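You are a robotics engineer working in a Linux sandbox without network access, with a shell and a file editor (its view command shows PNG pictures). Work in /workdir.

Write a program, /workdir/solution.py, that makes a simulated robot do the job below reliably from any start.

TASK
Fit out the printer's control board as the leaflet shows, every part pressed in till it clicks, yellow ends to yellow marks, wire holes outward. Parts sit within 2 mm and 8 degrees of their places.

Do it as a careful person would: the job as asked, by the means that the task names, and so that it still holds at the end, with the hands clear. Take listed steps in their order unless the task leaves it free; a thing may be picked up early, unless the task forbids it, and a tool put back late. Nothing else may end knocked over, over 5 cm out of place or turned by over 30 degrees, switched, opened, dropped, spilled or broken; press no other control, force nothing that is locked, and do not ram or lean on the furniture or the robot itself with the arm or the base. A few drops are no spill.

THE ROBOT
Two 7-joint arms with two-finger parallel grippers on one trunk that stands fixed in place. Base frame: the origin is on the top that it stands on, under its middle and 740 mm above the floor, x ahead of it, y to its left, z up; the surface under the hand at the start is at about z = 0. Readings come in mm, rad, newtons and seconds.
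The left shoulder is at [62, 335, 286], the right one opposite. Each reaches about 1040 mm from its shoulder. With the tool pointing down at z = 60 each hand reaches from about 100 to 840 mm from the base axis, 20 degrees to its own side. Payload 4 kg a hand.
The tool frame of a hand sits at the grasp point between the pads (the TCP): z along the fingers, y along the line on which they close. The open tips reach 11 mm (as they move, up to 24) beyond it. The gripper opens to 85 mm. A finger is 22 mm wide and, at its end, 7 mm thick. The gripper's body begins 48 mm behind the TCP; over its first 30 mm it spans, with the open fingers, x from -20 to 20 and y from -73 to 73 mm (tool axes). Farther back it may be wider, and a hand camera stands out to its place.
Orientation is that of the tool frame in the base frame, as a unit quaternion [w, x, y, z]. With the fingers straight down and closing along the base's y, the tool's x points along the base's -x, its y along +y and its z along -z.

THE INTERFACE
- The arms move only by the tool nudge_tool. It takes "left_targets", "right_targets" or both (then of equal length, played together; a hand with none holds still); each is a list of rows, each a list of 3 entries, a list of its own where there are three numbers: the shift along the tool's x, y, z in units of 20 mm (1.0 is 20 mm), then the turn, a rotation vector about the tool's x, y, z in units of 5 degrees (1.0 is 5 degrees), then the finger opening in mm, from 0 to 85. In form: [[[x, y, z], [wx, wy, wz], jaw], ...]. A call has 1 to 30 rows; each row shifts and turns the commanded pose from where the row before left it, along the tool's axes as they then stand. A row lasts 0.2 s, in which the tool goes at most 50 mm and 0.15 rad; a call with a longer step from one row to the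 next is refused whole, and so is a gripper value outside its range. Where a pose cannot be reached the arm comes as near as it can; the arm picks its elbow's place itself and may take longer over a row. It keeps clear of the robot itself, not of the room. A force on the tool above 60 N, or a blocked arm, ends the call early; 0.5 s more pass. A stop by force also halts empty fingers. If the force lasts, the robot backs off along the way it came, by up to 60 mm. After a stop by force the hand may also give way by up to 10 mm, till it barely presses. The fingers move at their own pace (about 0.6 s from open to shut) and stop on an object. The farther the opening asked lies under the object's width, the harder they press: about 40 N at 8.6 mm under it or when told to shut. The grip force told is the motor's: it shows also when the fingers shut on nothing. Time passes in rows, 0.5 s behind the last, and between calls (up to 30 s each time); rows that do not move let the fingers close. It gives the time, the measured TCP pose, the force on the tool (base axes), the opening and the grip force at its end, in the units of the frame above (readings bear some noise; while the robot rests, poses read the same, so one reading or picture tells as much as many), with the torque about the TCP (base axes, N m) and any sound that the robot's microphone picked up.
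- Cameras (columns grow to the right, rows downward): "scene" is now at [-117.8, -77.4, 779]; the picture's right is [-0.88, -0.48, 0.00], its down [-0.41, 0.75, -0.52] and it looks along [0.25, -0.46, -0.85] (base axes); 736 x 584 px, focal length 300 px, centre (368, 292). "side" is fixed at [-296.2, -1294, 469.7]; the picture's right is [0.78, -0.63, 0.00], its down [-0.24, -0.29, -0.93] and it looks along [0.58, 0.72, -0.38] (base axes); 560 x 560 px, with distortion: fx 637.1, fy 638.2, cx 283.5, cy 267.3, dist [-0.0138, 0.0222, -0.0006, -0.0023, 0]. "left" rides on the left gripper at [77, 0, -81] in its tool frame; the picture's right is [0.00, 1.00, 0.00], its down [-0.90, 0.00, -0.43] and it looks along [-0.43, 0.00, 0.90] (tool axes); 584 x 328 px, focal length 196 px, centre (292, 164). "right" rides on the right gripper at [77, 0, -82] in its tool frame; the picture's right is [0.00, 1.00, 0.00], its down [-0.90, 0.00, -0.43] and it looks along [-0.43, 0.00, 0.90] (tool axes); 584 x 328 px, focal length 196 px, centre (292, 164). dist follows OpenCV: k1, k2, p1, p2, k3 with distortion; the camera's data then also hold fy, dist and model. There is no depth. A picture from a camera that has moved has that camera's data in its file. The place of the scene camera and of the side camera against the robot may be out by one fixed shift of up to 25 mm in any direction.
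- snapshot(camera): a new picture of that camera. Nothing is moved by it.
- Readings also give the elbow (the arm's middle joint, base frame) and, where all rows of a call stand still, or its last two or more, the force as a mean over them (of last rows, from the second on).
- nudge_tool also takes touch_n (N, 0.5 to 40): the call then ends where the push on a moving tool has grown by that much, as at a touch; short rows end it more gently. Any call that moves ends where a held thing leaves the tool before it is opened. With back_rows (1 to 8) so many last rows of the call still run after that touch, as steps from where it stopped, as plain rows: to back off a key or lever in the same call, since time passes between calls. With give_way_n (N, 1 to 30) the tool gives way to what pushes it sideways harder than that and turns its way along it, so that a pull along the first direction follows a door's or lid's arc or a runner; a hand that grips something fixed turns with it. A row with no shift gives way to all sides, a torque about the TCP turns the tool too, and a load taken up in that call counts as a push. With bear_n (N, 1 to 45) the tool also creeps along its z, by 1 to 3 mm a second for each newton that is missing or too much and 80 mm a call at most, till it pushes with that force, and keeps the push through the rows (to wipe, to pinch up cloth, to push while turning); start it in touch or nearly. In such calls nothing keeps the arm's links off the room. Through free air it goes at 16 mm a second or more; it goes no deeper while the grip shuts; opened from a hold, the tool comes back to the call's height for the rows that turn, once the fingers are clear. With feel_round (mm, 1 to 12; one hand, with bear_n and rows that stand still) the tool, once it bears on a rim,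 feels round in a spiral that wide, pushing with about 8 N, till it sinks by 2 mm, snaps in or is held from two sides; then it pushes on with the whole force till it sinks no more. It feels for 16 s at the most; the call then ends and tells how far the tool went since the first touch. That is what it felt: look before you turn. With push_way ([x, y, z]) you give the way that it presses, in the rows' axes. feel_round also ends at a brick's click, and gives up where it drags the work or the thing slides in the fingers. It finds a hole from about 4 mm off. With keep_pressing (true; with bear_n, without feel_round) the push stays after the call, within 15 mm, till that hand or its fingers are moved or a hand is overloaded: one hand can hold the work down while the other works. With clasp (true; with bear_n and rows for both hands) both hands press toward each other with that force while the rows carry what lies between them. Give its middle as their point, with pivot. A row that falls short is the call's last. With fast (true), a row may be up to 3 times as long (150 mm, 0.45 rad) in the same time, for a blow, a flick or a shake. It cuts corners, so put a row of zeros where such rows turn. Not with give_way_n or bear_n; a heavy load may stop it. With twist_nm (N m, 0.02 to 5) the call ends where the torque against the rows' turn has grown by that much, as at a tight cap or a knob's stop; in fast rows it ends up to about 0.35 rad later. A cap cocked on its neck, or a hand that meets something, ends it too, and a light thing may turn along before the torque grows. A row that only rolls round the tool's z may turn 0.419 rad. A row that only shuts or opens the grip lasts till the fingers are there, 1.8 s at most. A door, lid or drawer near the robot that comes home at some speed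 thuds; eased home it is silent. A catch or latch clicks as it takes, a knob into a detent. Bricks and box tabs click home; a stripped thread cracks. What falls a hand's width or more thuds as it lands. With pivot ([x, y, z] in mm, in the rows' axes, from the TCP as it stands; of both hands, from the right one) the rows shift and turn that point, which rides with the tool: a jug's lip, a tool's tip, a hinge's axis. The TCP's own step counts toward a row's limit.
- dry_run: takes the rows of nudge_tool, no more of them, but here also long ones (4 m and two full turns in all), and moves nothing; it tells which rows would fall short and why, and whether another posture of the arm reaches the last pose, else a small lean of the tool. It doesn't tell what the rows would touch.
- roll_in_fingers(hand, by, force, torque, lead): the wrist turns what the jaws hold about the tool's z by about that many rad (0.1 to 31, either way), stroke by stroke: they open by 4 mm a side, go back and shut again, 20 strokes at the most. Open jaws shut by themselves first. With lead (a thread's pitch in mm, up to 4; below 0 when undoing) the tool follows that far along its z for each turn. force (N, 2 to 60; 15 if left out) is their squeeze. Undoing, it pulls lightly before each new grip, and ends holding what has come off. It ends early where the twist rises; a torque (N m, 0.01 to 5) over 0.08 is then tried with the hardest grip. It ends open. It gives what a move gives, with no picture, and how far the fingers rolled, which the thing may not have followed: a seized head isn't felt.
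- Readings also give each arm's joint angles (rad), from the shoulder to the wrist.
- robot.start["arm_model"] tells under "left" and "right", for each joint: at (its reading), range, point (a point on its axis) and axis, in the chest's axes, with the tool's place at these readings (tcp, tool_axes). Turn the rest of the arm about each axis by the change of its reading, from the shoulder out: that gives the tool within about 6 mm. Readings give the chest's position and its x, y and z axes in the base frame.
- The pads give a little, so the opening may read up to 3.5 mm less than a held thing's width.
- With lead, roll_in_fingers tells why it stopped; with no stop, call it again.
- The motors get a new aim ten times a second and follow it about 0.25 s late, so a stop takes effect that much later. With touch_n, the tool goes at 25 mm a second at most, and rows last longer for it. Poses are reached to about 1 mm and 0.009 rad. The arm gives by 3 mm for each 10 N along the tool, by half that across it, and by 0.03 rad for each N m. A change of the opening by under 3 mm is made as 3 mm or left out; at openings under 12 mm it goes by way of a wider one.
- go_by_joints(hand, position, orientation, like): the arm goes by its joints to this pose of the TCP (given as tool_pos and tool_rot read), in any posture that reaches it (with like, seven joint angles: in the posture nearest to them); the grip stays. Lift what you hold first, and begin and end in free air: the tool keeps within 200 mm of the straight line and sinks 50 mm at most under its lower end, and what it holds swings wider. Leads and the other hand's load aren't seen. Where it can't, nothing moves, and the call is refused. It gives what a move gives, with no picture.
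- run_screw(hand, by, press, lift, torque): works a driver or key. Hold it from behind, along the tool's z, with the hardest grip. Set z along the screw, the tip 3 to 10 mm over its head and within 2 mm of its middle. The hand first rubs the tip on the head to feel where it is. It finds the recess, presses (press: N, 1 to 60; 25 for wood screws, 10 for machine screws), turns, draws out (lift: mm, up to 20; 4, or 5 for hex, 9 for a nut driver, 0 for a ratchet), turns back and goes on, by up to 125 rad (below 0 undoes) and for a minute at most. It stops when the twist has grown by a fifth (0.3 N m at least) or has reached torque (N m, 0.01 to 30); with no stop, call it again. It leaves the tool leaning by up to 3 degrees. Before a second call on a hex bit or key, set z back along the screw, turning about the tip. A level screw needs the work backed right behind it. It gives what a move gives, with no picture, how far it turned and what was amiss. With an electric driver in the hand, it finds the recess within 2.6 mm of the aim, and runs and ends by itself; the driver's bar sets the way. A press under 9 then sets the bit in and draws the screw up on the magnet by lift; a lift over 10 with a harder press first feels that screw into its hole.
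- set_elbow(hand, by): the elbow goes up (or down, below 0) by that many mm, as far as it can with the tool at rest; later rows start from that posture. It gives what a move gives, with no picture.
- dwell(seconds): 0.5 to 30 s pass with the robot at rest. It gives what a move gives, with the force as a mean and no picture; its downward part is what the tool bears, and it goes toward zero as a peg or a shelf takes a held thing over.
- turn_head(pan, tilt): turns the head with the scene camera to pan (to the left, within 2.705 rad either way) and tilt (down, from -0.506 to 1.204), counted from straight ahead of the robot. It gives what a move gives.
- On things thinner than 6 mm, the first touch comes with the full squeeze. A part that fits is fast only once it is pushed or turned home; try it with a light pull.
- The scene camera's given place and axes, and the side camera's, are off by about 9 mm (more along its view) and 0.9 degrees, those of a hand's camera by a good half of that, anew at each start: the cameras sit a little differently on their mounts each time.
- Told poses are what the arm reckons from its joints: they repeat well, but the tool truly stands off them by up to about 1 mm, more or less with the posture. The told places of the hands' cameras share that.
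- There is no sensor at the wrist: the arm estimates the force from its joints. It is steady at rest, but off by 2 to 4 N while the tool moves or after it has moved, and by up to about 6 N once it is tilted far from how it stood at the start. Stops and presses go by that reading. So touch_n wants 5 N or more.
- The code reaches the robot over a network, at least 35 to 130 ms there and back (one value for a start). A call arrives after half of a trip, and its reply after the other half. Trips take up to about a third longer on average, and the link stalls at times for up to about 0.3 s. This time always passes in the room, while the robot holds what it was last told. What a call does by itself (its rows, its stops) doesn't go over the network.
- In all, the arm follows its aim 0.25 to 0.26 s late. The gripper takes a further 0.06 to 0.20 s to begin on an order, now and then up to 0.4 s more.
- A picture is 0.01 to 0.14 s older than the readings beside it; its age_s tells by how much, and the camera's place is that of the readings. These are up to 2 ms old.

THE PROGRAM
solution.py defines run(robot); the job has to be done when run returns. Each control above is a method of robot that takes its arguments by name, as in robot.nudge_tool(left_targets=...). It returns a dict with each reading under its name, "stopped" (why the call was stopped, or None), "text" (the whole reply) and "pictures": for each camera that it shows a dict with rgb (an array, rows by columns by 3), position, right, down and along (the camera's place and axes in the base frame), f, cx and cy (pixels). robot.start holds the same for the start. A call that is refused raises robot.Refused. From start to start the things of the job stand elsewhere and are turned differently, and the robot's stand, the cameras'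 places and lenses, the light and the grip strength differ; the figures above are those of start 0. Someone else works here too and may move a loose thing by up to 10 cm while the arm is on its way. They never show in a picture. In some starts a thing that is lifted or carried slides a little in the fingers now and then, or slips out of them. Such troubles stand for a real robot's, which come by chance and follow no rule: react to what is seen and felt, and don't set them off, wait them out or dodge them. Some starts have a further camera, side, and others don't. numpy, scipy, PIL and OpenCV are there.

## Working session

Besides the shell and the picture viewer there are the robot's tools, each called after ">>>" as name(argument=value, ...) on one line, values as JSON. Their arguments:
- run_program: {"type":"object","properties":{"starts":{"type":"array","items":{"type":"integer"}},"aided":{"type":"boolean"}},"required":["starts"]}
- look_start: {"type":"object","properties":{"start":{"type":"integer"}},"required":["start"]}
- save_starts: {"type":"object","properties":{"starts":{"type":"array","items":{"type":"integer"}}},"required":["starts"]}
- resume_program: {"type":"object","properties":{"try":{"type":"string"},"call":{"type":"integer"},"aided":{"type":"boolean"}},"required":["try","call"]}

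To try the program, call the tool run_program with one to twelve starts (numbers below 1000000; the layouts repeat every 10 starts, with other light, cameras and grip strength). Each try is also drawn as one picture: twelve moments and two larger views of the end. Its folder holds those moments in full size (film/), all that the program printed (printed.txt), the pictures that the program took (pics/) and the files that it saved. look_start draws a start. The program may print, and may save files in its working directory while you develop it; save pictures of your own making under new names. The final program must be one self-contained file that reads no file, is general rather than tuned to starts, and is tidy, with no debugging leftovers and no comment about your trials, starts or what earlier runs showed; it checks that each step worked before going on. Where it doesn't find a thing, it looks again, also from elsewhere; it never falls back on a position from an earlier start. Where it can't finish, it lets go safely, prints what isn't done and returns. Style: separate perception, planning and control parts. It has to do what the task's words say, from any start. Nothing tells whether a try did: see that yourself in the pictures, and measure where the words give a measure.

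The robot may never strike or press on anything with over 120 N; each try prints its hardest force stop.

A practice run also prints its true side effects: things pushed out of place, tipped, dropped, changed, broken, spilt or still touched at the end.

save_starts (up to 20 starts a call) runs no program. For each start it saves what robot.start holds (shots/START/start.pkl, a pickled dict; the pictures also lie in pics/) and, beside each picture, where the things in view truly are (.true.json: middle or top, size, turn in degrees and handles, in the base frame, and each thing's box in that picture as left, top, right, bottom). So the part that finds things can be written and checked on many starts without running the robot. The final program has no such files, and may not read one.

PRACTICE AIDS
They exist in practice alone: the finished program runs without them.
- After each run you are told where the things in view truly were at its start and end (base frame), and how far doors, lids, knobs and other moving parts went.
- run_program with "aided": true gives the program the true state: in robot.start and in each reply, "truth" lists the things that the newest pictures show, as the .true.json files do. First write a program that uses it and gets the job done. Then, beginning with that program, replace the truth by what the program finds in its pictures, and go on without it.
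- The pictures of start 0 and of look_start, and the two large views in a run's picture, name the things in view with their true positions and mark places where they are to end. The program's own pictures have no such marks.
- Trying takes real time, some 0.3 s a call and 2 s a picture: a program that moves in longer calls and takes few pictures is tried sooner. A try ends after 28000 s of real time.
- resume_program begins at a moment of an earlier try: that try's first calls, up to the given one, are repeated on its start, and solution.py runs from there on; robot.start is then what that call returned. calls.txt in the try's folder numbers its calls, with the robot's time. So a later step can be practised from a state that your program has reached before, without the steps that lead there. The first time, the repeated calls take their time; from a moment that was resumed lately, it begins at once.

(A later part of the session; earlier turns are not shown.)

```bash
cd /workdir && cat src/a_base.py src/b_things.py src/g_grasp.py
```

```text
"""Fits out the printer's control board: drivers, fuses, relay, radio, terminal blocks, fan bridge.

Parts of the program, in order: geometry, shapes of the things, perception, planning, control.
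Lengths are in mm. A pose is a 4x4 matrix; a part's own z points up when it sits on the board.
"""
import contextlib
import functools
import itertools
from dataclasses import dataclass, field, replace

import cv2
import numpy as np
from scipy import ndimage
from scipy.optimize import least_squares
from scipy.spatial import ConvexHull
from scipy.spatial.transform import Rotation

# ======================================================================================
# Geometry
# ======================================================================================

EX, EY, EZ = np.eye(3)


def pose(rot=None, pos=(0, 0, 0)):
    out = np.eye(4)
    if rot is not None:
        out[:3, :3] = rot
    out[:3, 3] = pos
    return out


def shift(x, y=None, z=None):
    return pose(pos=x if y is None else (x, y, z))


def turn(axis, degrees):
    return pose(Rotation.from_rotvec(np.asarray(axis, float) * np.radians(degrees)).as_matrix())


def inverse(t):
    return pose(t[:3, :3].T, -t[:3, :3].T @ t[:3, 3])


def apply(t, points):
    return np.asarray(points) @ t[:3, :3].T + t[:3, 3]


def twist(v):
    """The pose of a small motion: a shift, then a rotation vector."""
    return pose(Rotation.from_rotvec(v[3:]).as_matrix(), v[:3])


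def untwist(t):
    return np.r_[t[:3, 3], Rotation.from_matrix(t[:3, :3]).as_rotvec()]


def apart(a, b):
    """Distance in mm and angle in degrees between two poses."""
    v = untwist(inverse(a) @ b)
    return np.linalg.norm(v[:3]), np.degrees(np.linalg.norm(v[3:]))


def blend(a, b, share):
    rot = Rotation.from_matrix(a[:3, :3].T @ b[:3, :3]).as_rotvec()
    return pose(a[:3, :3] @ Rotation.from_rotvec(rot * share).as_matrix(),
                a[:3, 3] + share * (b[:3, 3] - a[:3, 3]))


def straight(a, b, step=45.0):
    """Poses along the straight way from a to b, `step` mm or its like in turn apart."""
    mm, degrees = apart(a, b)
    count = int(max(mm, degrees * 5.6) / step) + 1
    return [blend(a, b, (i + 1) / count) for i in range(count)]


def unit(v):
    return v / np.linalg.norm(v)


def tool_pointing(azimuth, lean):
    """Tool with its camera on the side `azimuth`; lean > 0 tips the wrist toward the camera."""
    return turn(EZ, azimuth) @ turn(EY, lean) @ turn(EX, 180)


def pin_rows(y, length=6.0):
    boxes = []
    for side in (-y, y):
        boxes += [Box('black', 0, side, 20.2, 2.4, 0, 2.5)]
        boxes += [Box('pins', (i - 3.5) * 2.54, side, 0.64, 0.64, -length, 0) for i in range(8)]
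    return boxes


def driver_shape(colour):
    return Shape([Box('purple', 0, 0, 20.2, 15.2, 2.5, 4.1), Box(colour, 2, 0, 12.9, 11, 4.1, 16),
                  Box('yellow', -7.7, 0, 4.2, 10, 4.1, 6.3)] + pin_rows(6.35))


def radio_shape():
    return Shape([Box('navy', 0, 0, 25.7, 24.2, 2.5, 4.2), Box('metal', 2.3, 0, 17, 16, 4.2, 10.2, bevel=0.4),
                  Box('yellow', -10.6, 0, 4.4, 11.8, 4.2, 6.3)] + pin_rows(11))


def fuse_shape(colour):
    boxes = [Box(colour, 0, 0, 18.5, 4.3, 0, 11, bevel=0.3), Box(colour, 0, 0, 19, 5.6, 11, 13, bevel=0.3, group='cap')]
    for side in (-1, 1):
        boxes += [Box('metal', side * 4.6, 0, 5.2, 0.7, -6.5, 0, taper=(1, 0, 1)),
                  Box('any', 0, side * 2.155, 8, 0.01, 3, 8.5, face=2 + (side > 0))]
    return Shape(boxes)


def relay_shape():
    boxes = [Box('white', 0, 0, 19, 15.6, 0, 16, bevel=0.8)]
    for side in (-1, 1):
        boxes += [Box('metal', side * 6, 0, 0.8, 6, -6, 0, taper=(0, 1, 1)),
                  Box('print', 0, side * 7.805, 12.2, 0.01, 7.9, 10.1, face=2 + (side > 0))]
    return Shape(boxes)


def terminal_shape(colour, poles):
    width = 5.08 * poles
    boxes = [Box(colour, 0, 0, 13.6, width + 2.1, 0, 14, bevel=0.7),
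             Box(colour, 0, 0, 6.7, width - 2, -8, 0, taper=(0.9, 0.9, 1.5), group='tongue')]
    for y in (np.arange(poles) - (poles - 1) / 2) * 5.08:
        boxes += [mark('any', 0, y, 3.6, 3.6, 14), Box('hole', -6.805, y, 0.01, 3.2, 2.9, 7.7, face=0)]
    return Shape(boxes)


def bridge_shape():
    boxes = [Box('orange', 0, 0, 32, 176.4, 28.2, 31.1, bevel=0.4)]
    for side in (-1, 1):
        boxes += [Box('orange', 0, side * 82.2, 32, 12, 0, 28.2, group=f'leg{side}'),
                  Box('black', 0, side * 40, 30, 30, 31.1, 39, group=f'fan{side}'), mark('any', 0, side * 40, 26, 26, 39)]
    return Shape(boxes)


def board_shape():
    boxes = [Box('pcb', 0.2, 0, 123.5, 191.4, -1.6, 0), Box('any', -6.4, 0, 19, 19, 0, 1), mark('any', 8, 0, 6, 32, 0)]
    for y in (-60, -30, 0, 30, 60):
        boxes += [Box('black', 35.6, y, 23.2, 17.9, 0, 8.5, group=f'driver{y}'), mark('yellow', 21.5, y, 4.3, 16.1, 0, str(y)),
                  mark('any', 16.5, y, 3.6, 18, 0), mark('any', 52, y, 7, 10, 0), Box('any', 55, y - 15, 7, 7, 0, 7)]
        boxes += [mark('hole', 35.9, y + side, 18.5, 0.95, 8.5) for side in (-6.35, 6.35)]
    boxes += [Box('black', -4.1, -70, 23.8, 26.9, 0, 8.5, group='radio'), mark('yellow', -18.5, -70, 4.3, 16, 0)]
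    boxes += [mark('hole', -4.1, -70 + side, 18.6, 0.95, 8.5) for side in (-11, 11)]
    boxes += [Box('black', -6, -30, 21.9, 17.9, 0, 8, group='relay'), mark('any', -20.5, -30, 5, 18, 0)]
    boxes += [mark('hole', -6 + side, -30, 0.95, 6.2, 8) for side in (-6, 6)]
    for y, colour in ((30, 'yellow'), (54, 'blue'), (78, 'red')):
        boxes += [Box('black', -4.1, y, 21.6, 9, 0, 8.9, group=colour), mark(colour, -20.2, y, 6.5, 15.1, 0, 'label'),
                  mark('any', -20.2, y, 3, 10, 0.01)]
        boxes += [mark('hole', -4.1 + side, y, 5.3, 0.9, 8.9) for side in (-4.6, 4.6)]
    for y, colour, width in ((-62, 'green', 13.3), (-22, 'green', 13.3), (22, 'orange', 23.4), (66, 'orange', 23.4)):
        boxes += [Box(colour, -48, y, 12, width, 0, 10, group=str(y)), mark('hole', -48, y, 7.05, width - 5.1, 10, str(y)),
                  mark('any', -58, y, 4, 22, 0)]
    for side in (-1, 1):
        boxes += [Box('black', 35.9, side * 84.1, 11.6, 6.5, 0, 9, group=f'post{side}')]
        boxes += [Box('any', x, side * 91, 6, 6, 0, 2) for x in (-58, 58)]
    return Shape(boxes)


BOARD = board_shape()
PLATE = Shape([Box('black', 0, 0, 150, 220, -25.6, -17.6)]
              + [Box('gold', x, y, 7, 7, -17.6, -1.6) for x in (-58, 58) for y in (-91, 91)])
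HOLDER = Shape([Box('pink', 0, 0, 96, 180, 0, 13), mark('any', 0, 0, 80, 166, 13)])


@dataclass(eq=False)
class Handle:
    """A block of a part that the fingers can close on, along one of the part's axes."""
    axis: int
    low: tuple
    high: tuple

    def __post_init__(self):
        self.middle = (np.array(self.low) + self.high) / 2
        self.width = self.high[self.axis] - self.low[self.axis]


def handles(axes, half_x, half_y, z0, z1, x=0.0, y=0.0):
    return [Handle('xyz'.index(a), (x - half_x, y - half_y, z0), (x + half_x, y + half_y, z1)) for a in axes]


@dataclass(eq=False)
class Kind:
    """A sort of part. Its frame is that of its seat on the board; `travel` is how far it goes into it."""
    name: str
    shape: Shape
    colour: str
    handles: list
    travel: float
    reversible: bool = False

    def __post_init__(self):
        shape = self.shape
        self.body = Shape([box for box in shape.boxes if box.z1 > 0])
        self.middle, self.top = shape.outline.mean(0), shape.outline[-1, 2]
        volumes = np.prod(shape.high - shape.low, axis=1)
        self.weight_at = volumes @ (shape.low + shape.high) / 2 / volumes.sum()
        points = np.vstack([corners if hull is None else hull for corners, hull, volume
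                            in zip(shape.corners, shape.hulls, volumes) if volume > 1.5])
        self.hull = points[ConvexHull(points).vertices]
        self.rests, self.steady_rests = [], []
        for down in np.unique(ConvexHull(self.hull).equations[:, :3].round(3), axis=0):
            rest = self.set_down(pose(Rotation.align_vectors([-EZ], [down])[0].as_matrix()))
            steadiness = self._tipping_angle(rest)
            if steadiness > 6 and all(rest[2, :3] @ other[2, :3] < 0.996 for other in self.rests):
                self.rests.append(rest)
                self.steady_rests += [rest] * (steadiness > 20)

    def _tipping_angle(self, rest):
        points, weight = apply(rest, self.hull), apply(rest, self.weight_at)
        foot = cv2.convexHull(points[points[:, 2] < 0.1, :2].astype(np.float32))
        return float(np.degrees(np.arctan2(cv2.pointPolygonTest(foot, weight[:2].tolist(), True), weight[2])))

    def set_down(self, at):
        """The pose moved so that the part's middle is over the origin and it touches z = 0."""
        at = pose(at[:3, :3])
        x, y, _ = apply(at, self.middle)
        return shift(-x, -y, -apply(at, self.hull)[:, 2].min()) @ at

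    def balls(self):
        """The part as a few balls, in its own frame."""
        half = self.shape.outline[-1] - self.middle
        count = int(np.ceil(half[1] / 16))
        ys = (2 * np.arange(count) + 1 - count) * half[1] / count
        return np.array([(*(self.middle + y * EY), np.linalg.norm(half / (1, count, 1))) for y in ys])


def driver_kind(name, colour):
    return Kind(name, driver_shape(colour), colour, handles('xy', 6.45, 5.5, 4.1, 16, x=2) + handles('xy', 10.1, 7.6, 0, 4.1), 6)


def fuse_kind(name, colour):
    return Kind(name, fuse_shape(colour), colour, handles('x', 9.4, 2.15, 0, 13) + handles('y', 9.25, 2.5, 0, 13), 6.5, True)


def terminal_kind(name, colour, poles):
    return Kind(name, terminal_shape(colour, poles), colour, handles('xy', 6.8, 2.54 * poles + 1.05, 0, 14), 8)


STEPPER = driver_kind('stepper driver', 'navy')
EXTRUDER = driver_kind('extruder driver', 'gold')
FUSE_20, FUSE_15, FUSE_10 = fuse_kind('20 A fuse', 'yellow'), fuse_kind('15 A fuse', 'blue'), fuse_kind('10 A fuse', 'red')
RELAY = Kind('relay', relay_shape(), 'white', handles('xy', 9.5, 7.8, 0, 16), 6, True)
RADIO = Kind('radio module', radio_shape(), 'navy', handles('xy', 8.5, 8, 4.2, 10.2, x=2.3) + handles('xy', 12.85, 12.2, 0, 4.2), 6)
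NARROW = terminal_kind('narrow terminal block', 'green', 2)
WIDE = terminal_kind('wide terminal block', 'orange', 4)
BRIDGE = Kind('fan bridge', bridge_shape(), 'orange',
              handles('x', 16, 14, 28.2, 31.1) + handles('y', 16, 6, 0, 28, y=82.2) + handles('y', 16, 6, 0, 28, y=-82.2), 9, True)
TERMINALS = (NARROW, WIDE)
KINDS = (STEPPER, EXTRUDER, FUSE_20, FUSE_15, FUSE_10, RELAY, RADIO, NARROW, WIDE, BRIDGE)


@dataclass(eq=False)
class Seat:
    """A place on the board, and the step of the leaflet that fills it."""
    step: int
    label: str
    kind: Kind
    place: tuple

    @property
    def pose(self):
        return shift(self.place)


@functools.lru_cache(maxsize=8)
def board_with(seats):
    """The board's shape with the parts of these seats in them."""
    return Shape(BOARD.boxes + [replace(box, x=box.x + x, y=box.y + y, z0=box.z0 + z, z1=box.z1 + z, group=box.group + seat.label)
                                for seat in seats for x, y, z in [seat.place] for box in seat.kind.body.boxes])


def leaflet_seats():
    seats = [Seat(2, label, STEPPER, (35.9, y, 8.5)) for label, y in (('X', 60), ('Y', 30), ('Z1', 0), ('Z2', -30))]
    seats += [Seat(2, 'E', EXTRUDER, (35.9, -60, 8.5))]
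    seats += [Seat(3, label, kind, (-4.1, y, 8.9))
              for label, kind, y in (('20A', FUSE_20, 30), ('15A', FUSE_15, 54), ('10A', FUSE_10, 78))]
    seats += [Seat(4, 'RELAY', RELAY, (-6, -30, 8)), Seat(5, 'RADIO', RADIO, (-4.1, -70, 8.5))]
    seats += [Seat(6, label, kind, (-48, y, 10))
              for label, kind, y in (('FAN', NARROW, -62), ('HOT END', NARROW, -22), ('BED', WIDE, 22), ('POWER', WIDE, 66))]
    return seats + [Seat(7, 'FANS', BRIDGE, (35.9, 0, 0))]


# ======================================================================================
# Planning: grasps
# ======================================================================================

CELL = 0.4
ACROSS, ALONG = np.arange(-17, 17.01, CELL), np.arange(-8, 24, CELL)
BOX_EDGES = np.array([(a, b) for a in range(8) for b in range(a) if a ^ b in (1, 2, 4)])
APPROACHES = np.arange(0, 360, 4)
MOST_TILT = 70


def grip_frame(handle, approach):
    """Tool axes at the handle's middle, in the part's frame."""
    y = np.eye(3)[handle.axis]
    z = turn(y, approach)[:3, :3] @ (EX if handle.axis == 2 else -EZ)
    return pose(np.c_[np.cross(y, z), y, z], handle.middle)


def sections(corners, near, far):
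    """Outlines (x, z) of what boxes have between y = near and y = far."""
    a, b = corners[:, BOX_EDGES[:, 0]], corners[:, BOX_EDGES[:, 1]]
    run = b[..., 1] - a[..., 1]
    cuts = np.sort((np.array([near, far]) - a[..., 1:2]) / np.where(np.abs(run) < 1e-6, 1e-6, run)[..., None])
    inside = (cuts[..., 1] > 0) & (cuts[..., 0] < 1)
    points = (a[:, :, None] + np.clip(cuts, 0, 1)[..., None] * (b - a)[:, :, None])[..., ::2]
    return [cv2.convexHull(p[keep].reshape(-1, 2).astype(np.float32))[:, 0] for p, keep in zip(points, inside) if keep.any()]


class PadMap:
    """For one way of closing, maps over the pad's place: its middle line ACROSS and its tip ALONG the tool."""

    ORIGIN = np.array([ACROSS[0] - 16, ALONG[0] - 42])
    SIZE = (int((np.ptp(ALONG) + 47) / CELL), int((np.ptp(ACROSS) + 32) / CELL))
    PAD = (int(PAD_WIDTH / CELL), int(PAD_LENGTH / CELL))

    @classmethod
    def paint(cls, outlines, approach):
        image = np.zeros(cls.SIZE, np.uint8)
        rot = turn(EY, -approach)[:3:2, :3:2]
        for outline in outlines:
            points = (outline @ rot.T - cls.ORIGIN) / CELL * 8
            cv2.fillConvexPoly(image, np.rint(points).astype(np.int32), 1, cv2.LINE_8, 3)
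        return image

    @classmethod
    def _cut(cls, image):
        left, top = np.rint((np.array([ACROSS[0], ALONG[0]]) - cls.ORIGIN) / CELL).astype(int)
        return image[top:top + len(ALONG), left:left + len(ACROSS)]

    @classmethod
    def clearance(cls, outlines, approach):
        distance = cv2.distanceTransform(1 - cls.paint(outlines, approach), cv2.DIST_L2, 3) * CELL
        kernel = np.ones(cls.PAD[::-1], np.uint8)
        return np.minimum(cls._cut(cv2.erode(distance, kernel, anchor=(cls.PAD[0] // 2, cls.PAD[1] - 1))), 4.0)

    @classmethod
    def sums(cls, image):
        anchor = (cls.PAD[0] // 2, cls.PAD[1] - 1)
        return cls._cut(cv2.boxFilter(image.astype(np.float32), -1, cls.PAD, anchor=anchor, normalize=False)) * CELL ** 2


def finger_outlines(handle, corners, opening, first=0.4):
    """Outlines of the boxes (corners in the part's frame) that lie in the way of either finger."""
    corners = apply(inverse(grip_frame(handle, 0)), corners)
    near, far = handle.width / 2 + first, handle.width / 2 + opening + PAD_THICK + 0.8
    return sections(corners, near, far) + sections(corners, -far, -near)


@dataclass
class Grasp:
    """Where the tool is in the part's frame when the fingers hold it."""
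    handle: Handle
    tool: np.ndarray
    cost: float
    margins: tuple = ()

    def flipped(self):
        return Grasp(self.handle, self.tool @ turn(EZ, 180), self.cost, self.margins)


@functools.lru_cache(maxsize=None)
def hold_cost(kind, handle, approach):
    """How poorly the pads would hold, for each of their places."""
    frame = inverse(grip_frame(handle, 0))
    face = sections(apply(frame, np.where(CORNER_BITS, handle.high, handle.low))[None], -1, 1)
    image = PadMap.paint(face, approach)
    area = PadMap.sums(image)
    own = PadMap.clearance(finger_outlines(handle, kind.shape.corners, 3), approach)
    cost = 60 / (area + 1) + 0.02 * np.abs(ACROSS) + margin_cost(own + 0.3)
    return np.where(area > 9, cost, np.inf).astype(np.float16)


def margin_cost(margin):
    return np.where(margin > 0.5, 1.5 * np.maximum(2.2 - margin, 0) ** 2 - 0.05 * margin + 0.2, np.inf)


def tilt_of(tool):
    return np.degrees(np.arccos(np.clip(-tool[..., 2, 2], -1, 1)))


def grasps(kind, ends, seating=False):
    """The grasps that suit a part at all of the ends, best first. An end is (pose, solids, opening)."""
    found = []
    for handle in kind.handles:
        lever = np.linalg.norm((handle.middle - kind.weight_at)[:2])
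        if seating and lever > 20:
            continue
        tilts = np.array([[tilt_of(at @ grip_frame(handle, a)) for a in APPROACHES] for at, _, _ in ends])
        usable = np.flatnonzero(tilts.max(0) <= MOST_TILT)
        if not len(usable):
            continue
        outlines = [finger_outlines(handle, apply(inverse(at), solids.near(apply(at, handle.middle), 60).corners()), opening, -0.5)
                    for at, solids, opening in ends]
        for i in usable:
            margins = [PadMap.clearance(o, APPROACHES[i]) for o in outlines]
            cost = hold_cost(kind, handle, APPROACHES[i]) + sum(margin_cost(m) for m in margins)
            row, column = np.unravel_index(cost.argmin(), cost.shape)
            if np.isfinite(cost[row, column]):
                tool = grip_frame(handle, APPROACHES[i]) @ shift(ACROSS[column], 0, ALONG[row] - tip_reach(handle.width))
                found.append(Grasp(handle, tool, cost[row, column] + lever / 80 + ((tilts[:, i] / 60) ** 2).sum(),
                                   tuple(m[row, column] for m in margins)))
    return sorted(found, key=lambda grasp: grasp.cost)
```

```bash
cd /workdir && cat src/g_moves.py src/g_views.py
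```

```text
# ======================================================================================
# Planning: moves that take a part from where it lies to its seat
# ======================================================================================

PICK_OPENING, NARROW_OPENING, RELEASE_OPENING = 6.0, 2.5, 2.5
EXTRA_MOVE = 3.0
YAWS = np.array([turn(EZ, a) for a in range(0, 360, 15)])


@dataclass(eq=False)
class Part:
    """A part on the bench. Till it is read from near by it has no kind: it is the blob seen from `distance`.

    It is `checked` once it has been looked at for its own sake where it is now.
    """
    pose: np.ndarray = None
    size: np.ndarray = None
    likeness: dict = None
    distance: float = np.inf
    kind: Kind = None
    seat: Seat = None
    checked: bool = False
    failures: list = field(default_factory=list)

    def take(self, blob):
        self.pose, self.size, self.kind, self.distance = blob.pose, blob.size, None, blob.distance
        self.likeness = {kind: blob.likeness(kind) for kind in KINDS}
        return self

    def forget(self):
        """Keeps only that something lies here."""
        if self.kind:
            (x, y), size, angle = cv2.minAreaRect(apply(self.pose, self.kind.hull)[:, :2].astype(np.float32))
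            z = 9 if self.centre[2] < BOARD_HEIGHT else self.centre[2]
            self.pose, self.size = shift(x, y, z) @ turn(EZ, angle + 90 * (size[0] > size[1])), np.sort(size)
            self.likeness = {kind: float(kind is self.kind) for kind in KINDS}
            self.kind, self.seat, self.distance, self.checked = None, None, np.inf, False

    @property
    def centre(self):
        return apply(self.pose, self.kind.middle) if self.kind else self.pose[:3, 3]

    @property
    def long(self):
        return self.kind is BRIDGE if self.kind else self.size[1] > LONGEST_SMALL_PART

    def solids(self):
        if self.kind is None:
            half = self.size / 2 + 3
            return Solids.block((*-half, -9), (*half, 31 if self.long else 15), self.pose)
        if self.seat or self.long:
            return Solids.of(self.kind.body, self.pose)
        return Solids.block(self.kind.shape.outline[0] - 0.7, self.kind.shape.outline[-1] + 0.7, self.pose)


@dataclass
class Bench:
    """All that is known of the bench: tall furniture, the board, the holders, the parts and bare spots."""
    furniture: Solids
    board: np.ndarray = None
    holders: list = field(default_factory=list)
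    parts: list = field(default_factory=list)
    spots: np.ndarray = None

    def loose(self):
        return [part for part in self.parts if not part.seat]

    def seated(self):
        return [part for part in self.parts if part.seat]

    def is_filled(self, seat):
        return any(part.seat is seat for part in self.parts)

    def clutter(self, without=None):
        groups = [part.solids() for part in self.parts if part is not without] + [Solids.of(HOLDER, at) for at in self.holders]
        if self.board is not None:
            groups += [Solids.of(PLATE, self.board), Solids.of(BOARD, self.board)]
        return Solids(item for solids in groups for item in solids.items)

    def board_shape(self, without=None):
        return board_with(tuple(part.seat for part in self.seated() if part is not without))

    def beside_board(self, point, distance):
        return bool(Solids.of(PLATE, self.board).clearance(np.r_[point[:2], 0, 0], 999)[()] < distance)

    def scenery(self, part):
        """What has to be drawn behind a part that lies on the board or close to it."""
        return [(PLATE, self.board), (self.board_shape(part), self.board)] * self.beside_board(part.centre, 30)


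@dataclass
class Move:
    """One pick and place: the part goes from `start` to `end`, into the seat if one is given."""
    hand: str
    grasp: Grasp
    start: np.ndarray
    end: np.ndarray
    cost: float
    seat: Seat = None
    opening: float = PICK_OPENING


def bench_top(at):
    """The top near a pose. The finger tips may come closer to it than to other things."""
    return Solids.block((-160, -160, -30), (160, 160, -1.1), shift(at[0, 3], at[1, 3], 0))


def hover_over(tools):
    return shift(0, 0, 4) @ tools @ shift(0, 0, -32)


def way_up(kind, at, clutter):
    """Shifts, one after the other, that lift a lying part without catching it under something."""
    points = apply(at, np.vstack([kind.hull, kind.body.corners.reshape(-1, 3)]))
    near = clutter.near(apply(at, kind.middle), kind.shape.radius + 45)

    def depth(aside):
        way = np.vstack([np.linspace((0, 0, 0), aside, 12), aside + np.arange(1, 35)[:, None] * EZ])
        return np.maximum(0.6 - near.clearance(np.c_[points, np.zeros(len(points))] + np.c_[way, np.zeros(len(way))][:, None]).min(1), 0).sum()
    sides = [np.zeros(3)] + [turn(EZ, a)[:3, 0] * mm + (0, 0, 1.5) for mm in (5, 10, 16) for a in range(0, 360, 45)]
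    aside = min(sides, key=lambda side: depth(side) + 0.3 * np.linalg.norm(side))
    return [aside] * bool(aside.any()) + [45 * EZ]


def has_room(tool, gap, clutter, margin=0.0):
    """Whether the hand fits at a pose, and on its way back from there."""
    tools = np.array([blend(tool, hover_over(tool), share) for share in (0, 0.2, 0.4)])
    return bool(clutter.clearance(placed(hand_balls(gap), tools)).min() > margin)


def release_opening(tool, width, clutter):
    """How far each finger may open in a seat."""
    return next((opening for opening in (6.0, 5.0, 4.0) if has_room(tool, width + 2 * opening, clutter, 1.8)), RELEASE_OPENING)


def body_balls(gap):
    balls = hand_balls(gap)
    return balls[balls[:, 3] > 0]


def clears_top(tool, gap):
    balls = placed(body_balls(gap), tool)
    return (balls[:, 2] - balls[:, 3]).min() > 4


def both_ways(found):
    return [grasp for one in found for grasp in (one, one.flipped())]


@functools.lru_cache(maxsize=None)
def turnovers(kind, first, second):
    """Grasps that take a part from one of its rests to another, on the open bench."""
    rests = kind.steady_rests[first], kind.steady_rests[second]
    found = grasps(kind, [(rest, bench_top(rest), PICK_OPENING) for rest in rests])
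    return [g for g in both_ways(found) if all(clears_top(rest @ g.tool, g.handle.width + 12) for rest in rests)]


class MovePlanner:
    """Finds the next move of one part: into its seat, or to a spot where it can be taken better."""

    def __init__(self, bench, motions, hand_costs, part, seat):
        self.bench, self.motions, self.hand_costs = bench, motions, hand_costs
        self.part, self.seat, self.kind = part, seat, part.kind
        self.clutter = bench.clutter(without=part)
        self.goals = [bench.board @ seat.pose @ turn(EZ, a) for a in (0, 180)[:1 + self.kind.reversible]]

    def strain(self, hand, tools, gap):
        """For tool poses, a cost that grows as the hand gets cramped; infinite where it doesn't fit."""
        motion, out = self.motions[hand], np.full(len(tools), np.inf)
        slack = np.minimum(motion.chain.wrist_slack(tools), motion.chain.wrist_slack(hover_over(tools)))
        keep = np.flatnonzero(slack > 0)
        if len(keep):
            body = body_balls(gap)
            balls = np.concatenate([placed(body, tools[keep]), placed(body[body[:, 3] > 10], hover_over(tools[keep]))], 1)
            low = np.minimum(self.clutter.clearance(balls, 12).min(1), (balls[..., 2] - balls[..., 3]).min(1))
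            tall = np.minimum(self.bench.furniture.clearance(balls).min(1), ball_gaps(balls, motion.other))
            tall = np.minimum(tall, ball_gaps(balls, motion.chain.column))
            cost = sum(np.maximum(1 - room / ample, 0) ** 2 for room, ample in ((low, 8), (tall, 35), (slack[keep], 30)))
            out[keep] = np.where((low > 1.5) & (tall > 7), 2 * cost, np.inf)
        return out

    def effort(self, hand, tool):
        """A cost for the arm's posture at a grasp and over it; infinite where it has none."""
        there = self.motions[hand].awkwardness(tool)
        return there if np.isinf(there) else (there + self.motions[hand].awkwardness(hover_over(tool))) / 3

    def _rate(self, hand, found, at, opening):
        tools = np.array([at @ grasp.tool for grasp in found]).reshape(-1, 4, 4)
        widths = np.array([grasp.handle.width for grasp in found])
        costs = np.zeros(len(found))
        for width in set(widths):
            costs[widths == width] = self.strain(hand, tools[widths == width], width + 2 * opening)
        return costs

    def _own_cost(self, hand, grasp):
        """A grasp's cost, raised where one like it has failed on this part."""
        like = [move for move in self.part.failures if move and move.hand == hand and apart(move.grasp.tool, grasp.tool)[1] < 14]
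        return grasp.cost + self.hand_costs[hand] + 1.5 * len(like)

    def _options(self, found, ends, hands=HANDS, count=5):
        """The best few (cost, hand, grasp) that fit at all the ends (pose, opening)."""
        rated = []
        for hand in hands:
            costs = np.array([self._own_cost(hand, grasp) for grasp in found]) + sum(self._rate(hand, found, *end) for end in ends)
            rated += [(cost, hand, grasp) for cost, grasp in zip(costs, found) if np.isfinite(cost)]
        rated.sort(key=lambda option: option[0])
        best = []
        for cost, hand, grasp in rated:
            if len(best) == count and cost > best[-1][0] - 0.3:
                break
            cost += sum(self.effort(hand, at @ grasp.tool) for at, _ in ends)
            if np.isfinite(cost):
                best = sorted(best + [(cost, hand, grasp)], key=lambda option: option[0])[:count]
        return best

    def _here(self, opening):
        return self.part.pose, self.clutter + bench_top(self.part.pose), opening

    def _direct(self, opening):
        moves = []
        for goal in self.goals:
            found = both_ways(grasps(self.kind, [self._here(opening), (goal, self.clutter, RELEASE_OPENING)], seating=True))
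            for cost, hand, grasp in self._options(found, [(self.part.pose, opening), (goal, RELEASE_OPENING)], count=1):
                moves.append(Move(hand, grasp, self.part.pose, goal, cost, self.seat, opening))
        return min(moves, key=lambda move: move.cost, default=None)

    def _onward(self):
        """For each steady rest the best ways on from it: (cost to the end, hand, grasp)."""
        rests = self.kind.steady_rests
        ways = [[] for _ in rests]
        for rest, out in zip(rests, ways):
            for goal in self.goals:
                found = grasps(self.kind, [(rest, bench_top(rest), PICK_OPENING), (goal, self.clutter, RELEASE_OPENING)], seating=True)
                found = [g for g in both_ways(found) if clears_top(rest @ g.tool, g.handle.width + 12)]
                for hand in HANDS:
                    out += self._options(found, [(goal, RELEASE_OPENING)], [hand], 3)
        finish = [min(out, key=lambda way: way[0], default=None) for out in ways]
        for first, second in itertools.product(range(len(rests)), repeat=2):
            if finish[second]:
                cost, hand, _ = finish[second]
                ways[first] += [(cost + EXTRA_MOVE + g.cost, hand, g) for g in turnovers(self.kind, first, second)[:3]]
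        return [sorted(out, key=lambda way: way[0])[:7] for out in ways]

    def _spots(self):
        spots = np.c_[self.bench.spots, np.zeros((len(self.bench.spots), 2))]
        room = (self.clutter + self.bench.furniture).clearance(spots + (0, 0, 8, 0), 150)
        spots = spots[room > (40 if self.kind is not BRIDGE else 30), :3]
        return spots[np.argsort(np.linalg.norm(spots - self.bench.board[:3, 3], axis=1))]

    def _set_down(self, hand, grasp, rest, ways):
        """The best (cost, pose) for laying the part down so that one of the ways on can follow."""
        spots = self._spots[self.motions[hand].chain.in_range(self._spots)]
        spots = spots[np.unique(np.geomspace(1, len(spots), 36).astype(int) - 1)] if len(spots) else spots
        poses = np.array([shift(spot) @ YAWS @ rest for spot in spots]).reshape(-1, 4, 4)
        if not len(poses):
            return None
        room = (self.clutter + self.bench.furniture).clearance(placed(self.kind.balls(), poses)).min(1)
        cost = np.where(room > 14, np.linalg.norm(poses[:, :2, 3] - self.bench.board[:2, 3], axis=1) / 800, np.inf)
        cost += self.strain(hand, poses @ grasp.tool, grasp.handle.width + 2 * PICK_OPENING)
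        poses, cost = poses[np.isfinite(cost)], cost[np.isfinite(cost)]
        best = None
        for onward, next_hand, next_grasp in ways:
            if best and onward + cost.min() > best[0] - 0.2:
                break
            total = cost + onward + sum(self.strain(next_hand, turned @ next_grasp.tool, next_grasp.handle.width + 12) / 2
                                        for turned in (poses @ shift(-3, -3, 0), poses @ shift(3, 3, 0)))
            for i in np.argsort(total)[:10]:
                least = best[0] - 0.1 if best else np.inf
                if total[i] < least:
                    total[i] += self.effort(hand, poses[i] @ grasp.tool) + self.effort(next_hand, poses[i] @ next_grasp.tool)
                if total[i] < least:
                    best = total[i], poses[i]
        return best

    def _staged(self, opening, to_beat):
        firsts, best = [], None
        for rest, ways in zip(self.kind.steady_rests, self._onward):
            if ways and EXTRA_MOVE + ways[0][0] < to_beat:
                found = both_ways(grasps(self.kind, [self._here(opening), (rest, bench_top(rest), PICK_OPENING)]))
                found = [g for g in found if clears_top(rest @ g.tool, g.handle.width + 12)]
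                for hand in HANDS:
                    firsts += [(EXTRA_MOVE + cost, hand, grasp, rest, ways)
                               for cost, _, grasp in self._options(found, [(self.part.pose, opening)], [hand], 2)]
        for cost, hand, grasp, rest, ways in sorted(firsts, key=lambda first: first[0] + first[4][0][0]):
            if cost + ways[0][0] > (best.cost - 0.6 if best else to_beat):
                break
            place = self._set_down(hand, grasp, rest, ways)
            if place and cost + place[0] < (best.cost if best else to_beat):
                best = Move(hand, grasp, self.part.pose, place[1], cost + place[0], None, opening)
        return best

    def move_aside(self):
        """A move that takes the part out of another's way."""
        return self._staged(PICK_OPENING, np.inf) or self._staged(NARROW_OPENING, np.inf)

    def next_move(self):
        """A part that doesn't lie flat on the bench is laid down there first, where its pose can be read finely."""
        flat = resting(self.kind, self.part.pose, [0.0, HOLDER.high[0, 2]], 2) is not None
        for opening in (PICK_OPENING, NARROW_OPENING):
            direct = self._direct(opening)
            if direct and not flat:
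                direct.cost += 2 * EXTRA_MOVE
            if direct and direct.cost < EXTRA_MOVE + 1:
                return direct
            move = self._staged(opening, direct.cost if direct else np.inf) or direct
            if move:
                return move
        return None


# ======================================================================================
# Planning: where to look from
# ======================================================================================

NEAR_RAYS = ((0, -0.3), (-0.7, -0.2), (0.7, -0.2), (0, -0.58), (0, 0.3))
WIDE_RAYS = ((0, -0.35),)


class Vantages:
    """Tool poses from which a hand's camera sees a point along one of its rays, from `depth` or farther."""

    TURNS = np.array([tool_pointing(azimuth, lean) for azimuth in range(0, 360, 30) for lean in (-45, -25.5, 0, 20)])

    def __init__(self, motion, mount, blockers, target, depth, rays):
        self.motion, self.taken = motion, []
        cameras, hand = self.TURNS @ mount, placed(motion.hand, self.TURNS)
        hangs = cameras[:, 2, 3] - (hand[..., 2] - hand[..., 3]).min(1)
        tools, ways, depths = [], [], []
        for ray, lowest in itertools.product(rays, (40, 85, 150)):
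            way = cameras[:, :3, :3] @ np.r_[ray, 1]
            far = np.maximum(depth + lowest - 40, (lowest + hangs - target[2]) / np.maximum(-way[:, 2], 0.1))
            tools.append(self.TURNS.copy())
            tools[-1][:, :3, 3] = target - far[:, None] * way - cameras[:, :3, 3]
            ways.append(way)
            depths.append(far)
        tools, ways, depths = np.concatenate(tools), np.concatenate(ways), np.concatenate(depths)
        lengths = np.linalg.norm(ways, axis=1)
        sights, lengths = ways / lengths[:, None], lengths * depths
        keep = (sights[:, 2] < -0.6) & (motion.chain.wrist_slack(tools) > 8)
        self.tools, self.sights, lengths, depths = tools[keep], sights[keep], lengths[keep], depths[keep]
        self.costs = depths / 50
        if keep.any():
            room = motion.hand_room(self.tools, low=True)
            along = np.geomspace(16, lengths, 12).T[..., None]
            line = np.concatenate([target - along * self.sights[:, None], np.zeros_like(along)], -1)
            robot = ball_gaps(line, np.vstack([motion.chain.column, motion.other]))
            hidden = np.clip(1 - blockers.clearance(line).min(1) / 7, 0, 2) + 3 * np.clip(1 - robot / 15, 0, 2)
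            self.costs += np.where(room > 12, 2 * np.maximum(1 - room / 30, 0), np.inf) + 1.5 * hidden

    def next(self, tool, by_turn=False, facing=None):
        """The next pose: near the present one, and unlike those taken in its line of sight or else in its turn.

        With `facing`, a line of sight along that axis is preferred.
        """
        if not len(self.tools):
            return None

        def degrees_from(other):
            return np.degrees(np.arccos(np.clip(((self.tools[:, :3, :3] * other[:3, :3]).sum((1, 2)) - 1) / 2, -1, 1)))
        turns, mm = degrees_from(tool), np.linalg.norm(self.tools[:, :3, 3] - tool[:3, 3], axis=1)
        costs = self.costs + turns / 120 + mm / 800
        if facing is not None:
            costs -= 6 * np.minimum(np.abs(self.sights @ facing), 0.7)
        if self.taken and by_turn:
            costs -= 6 * np.minimum(np.min([degrees_from(self.tools[i]) for i in self.taken], axis=0) / 80, 1)
        elif self.taken:
            angles = np.degrees(np.arccos(np.clip(self.sights @ self.sights[self.taken].T, -1, 1))).min(1)
            costs += 0.7 * (turns > 45) - 4 * np.minimum(angles / 45, 1)
        least, best = np.inf, None
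        for i in np.argsort(costs)[:120]:
            if costs[i] >= least - 0.2:
                break
            cost = costs[i] + self.motion.awkwardness(self.tools[i])
            least, best = min((least, best), (cost, i), key=lambda choice: choice[0])
            self.costs[i] += np.inf if np.isinf(cost) else 0
        if best is None:
            return None
        self.costs[best] = np.inf
        self.taken.append(best)
        return self.tools[best]


def showing_poses(motion, mount, tool, middle, spots):
    """Tool poses like the given one from which the camera has bare top behind the middle of a held part."""
    sight = tool[:3, :3] @ unit(middle - mount[:3, 3])
    spots = np.c_[spots, np.zeros((len(spots), 2))]
    room = (motion.clutter + motion.furniture).clearance(spots + (0, 0, 8, 0), 70)
    room = np.minimum(room, ball_gaps(spots[:, None], np.vstack([motion.chain.column, motion.other])))
    tools, costs = [], []
    for steep, yaw in itertools.product((58, 35), (0, -35, 35)):
        more = max(0, np.degrees(np.arccos(-sight[2])) - steep)
        turned = turn(EZ, yaw) @ turn(unit(np.cross(sight, -EZ) + 1e-9), more) @ pose(tool[:3, :3])
        ray = turned[:3, :3] @ unit(middle - mount[:3, 3])
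        tools.append(np.tile(turned, (len(spots), 1, 1)))
        tools[-1][:, :3, 3] = spots[:, :3] + ray * 100 / ray[2] - apply(turned, middle)
        costs.append(np.linalg.norm(tools[-1][:, :3, 3] - tool[:3, 3], axis=1) / 120 + (70 - room) / 10 + (more + abs(yaw)) / 40)
    tools = np.concatenate(tools)[np.argsort(np.concatenate(costs))[:400]]
    return (at for at in tools[motion.hand_room(tools) > 12] if motion.awkwardness(at) < 1.5)


def overhead_poses(motion, mount, tool, x, y, height):
    """Tool poses whose camera looks straight down on a strip across the bench, the handiest first."""
    tools = []
    for side, ahead, up in itertools.product((-1, 1), (0, 40, 80, -40), (0, 50)):
        turned = tool_pointing(90 * side, -25.5)
        at = shift(np.array([x + ahead, y - side * height / 3, height + up]) - apply(turned, mount[:3, 3])) @ turned
        tools.append((abs(ahead) / 40 + up / 40 + apart(tool, at)[1] / 120, at))
    return (at for _, at in sorted(tools, key=lambda t: t[0])
            if motion.hand_room([at])[0] > 20 and motion.awkwardness(at, 20) < 2)
```

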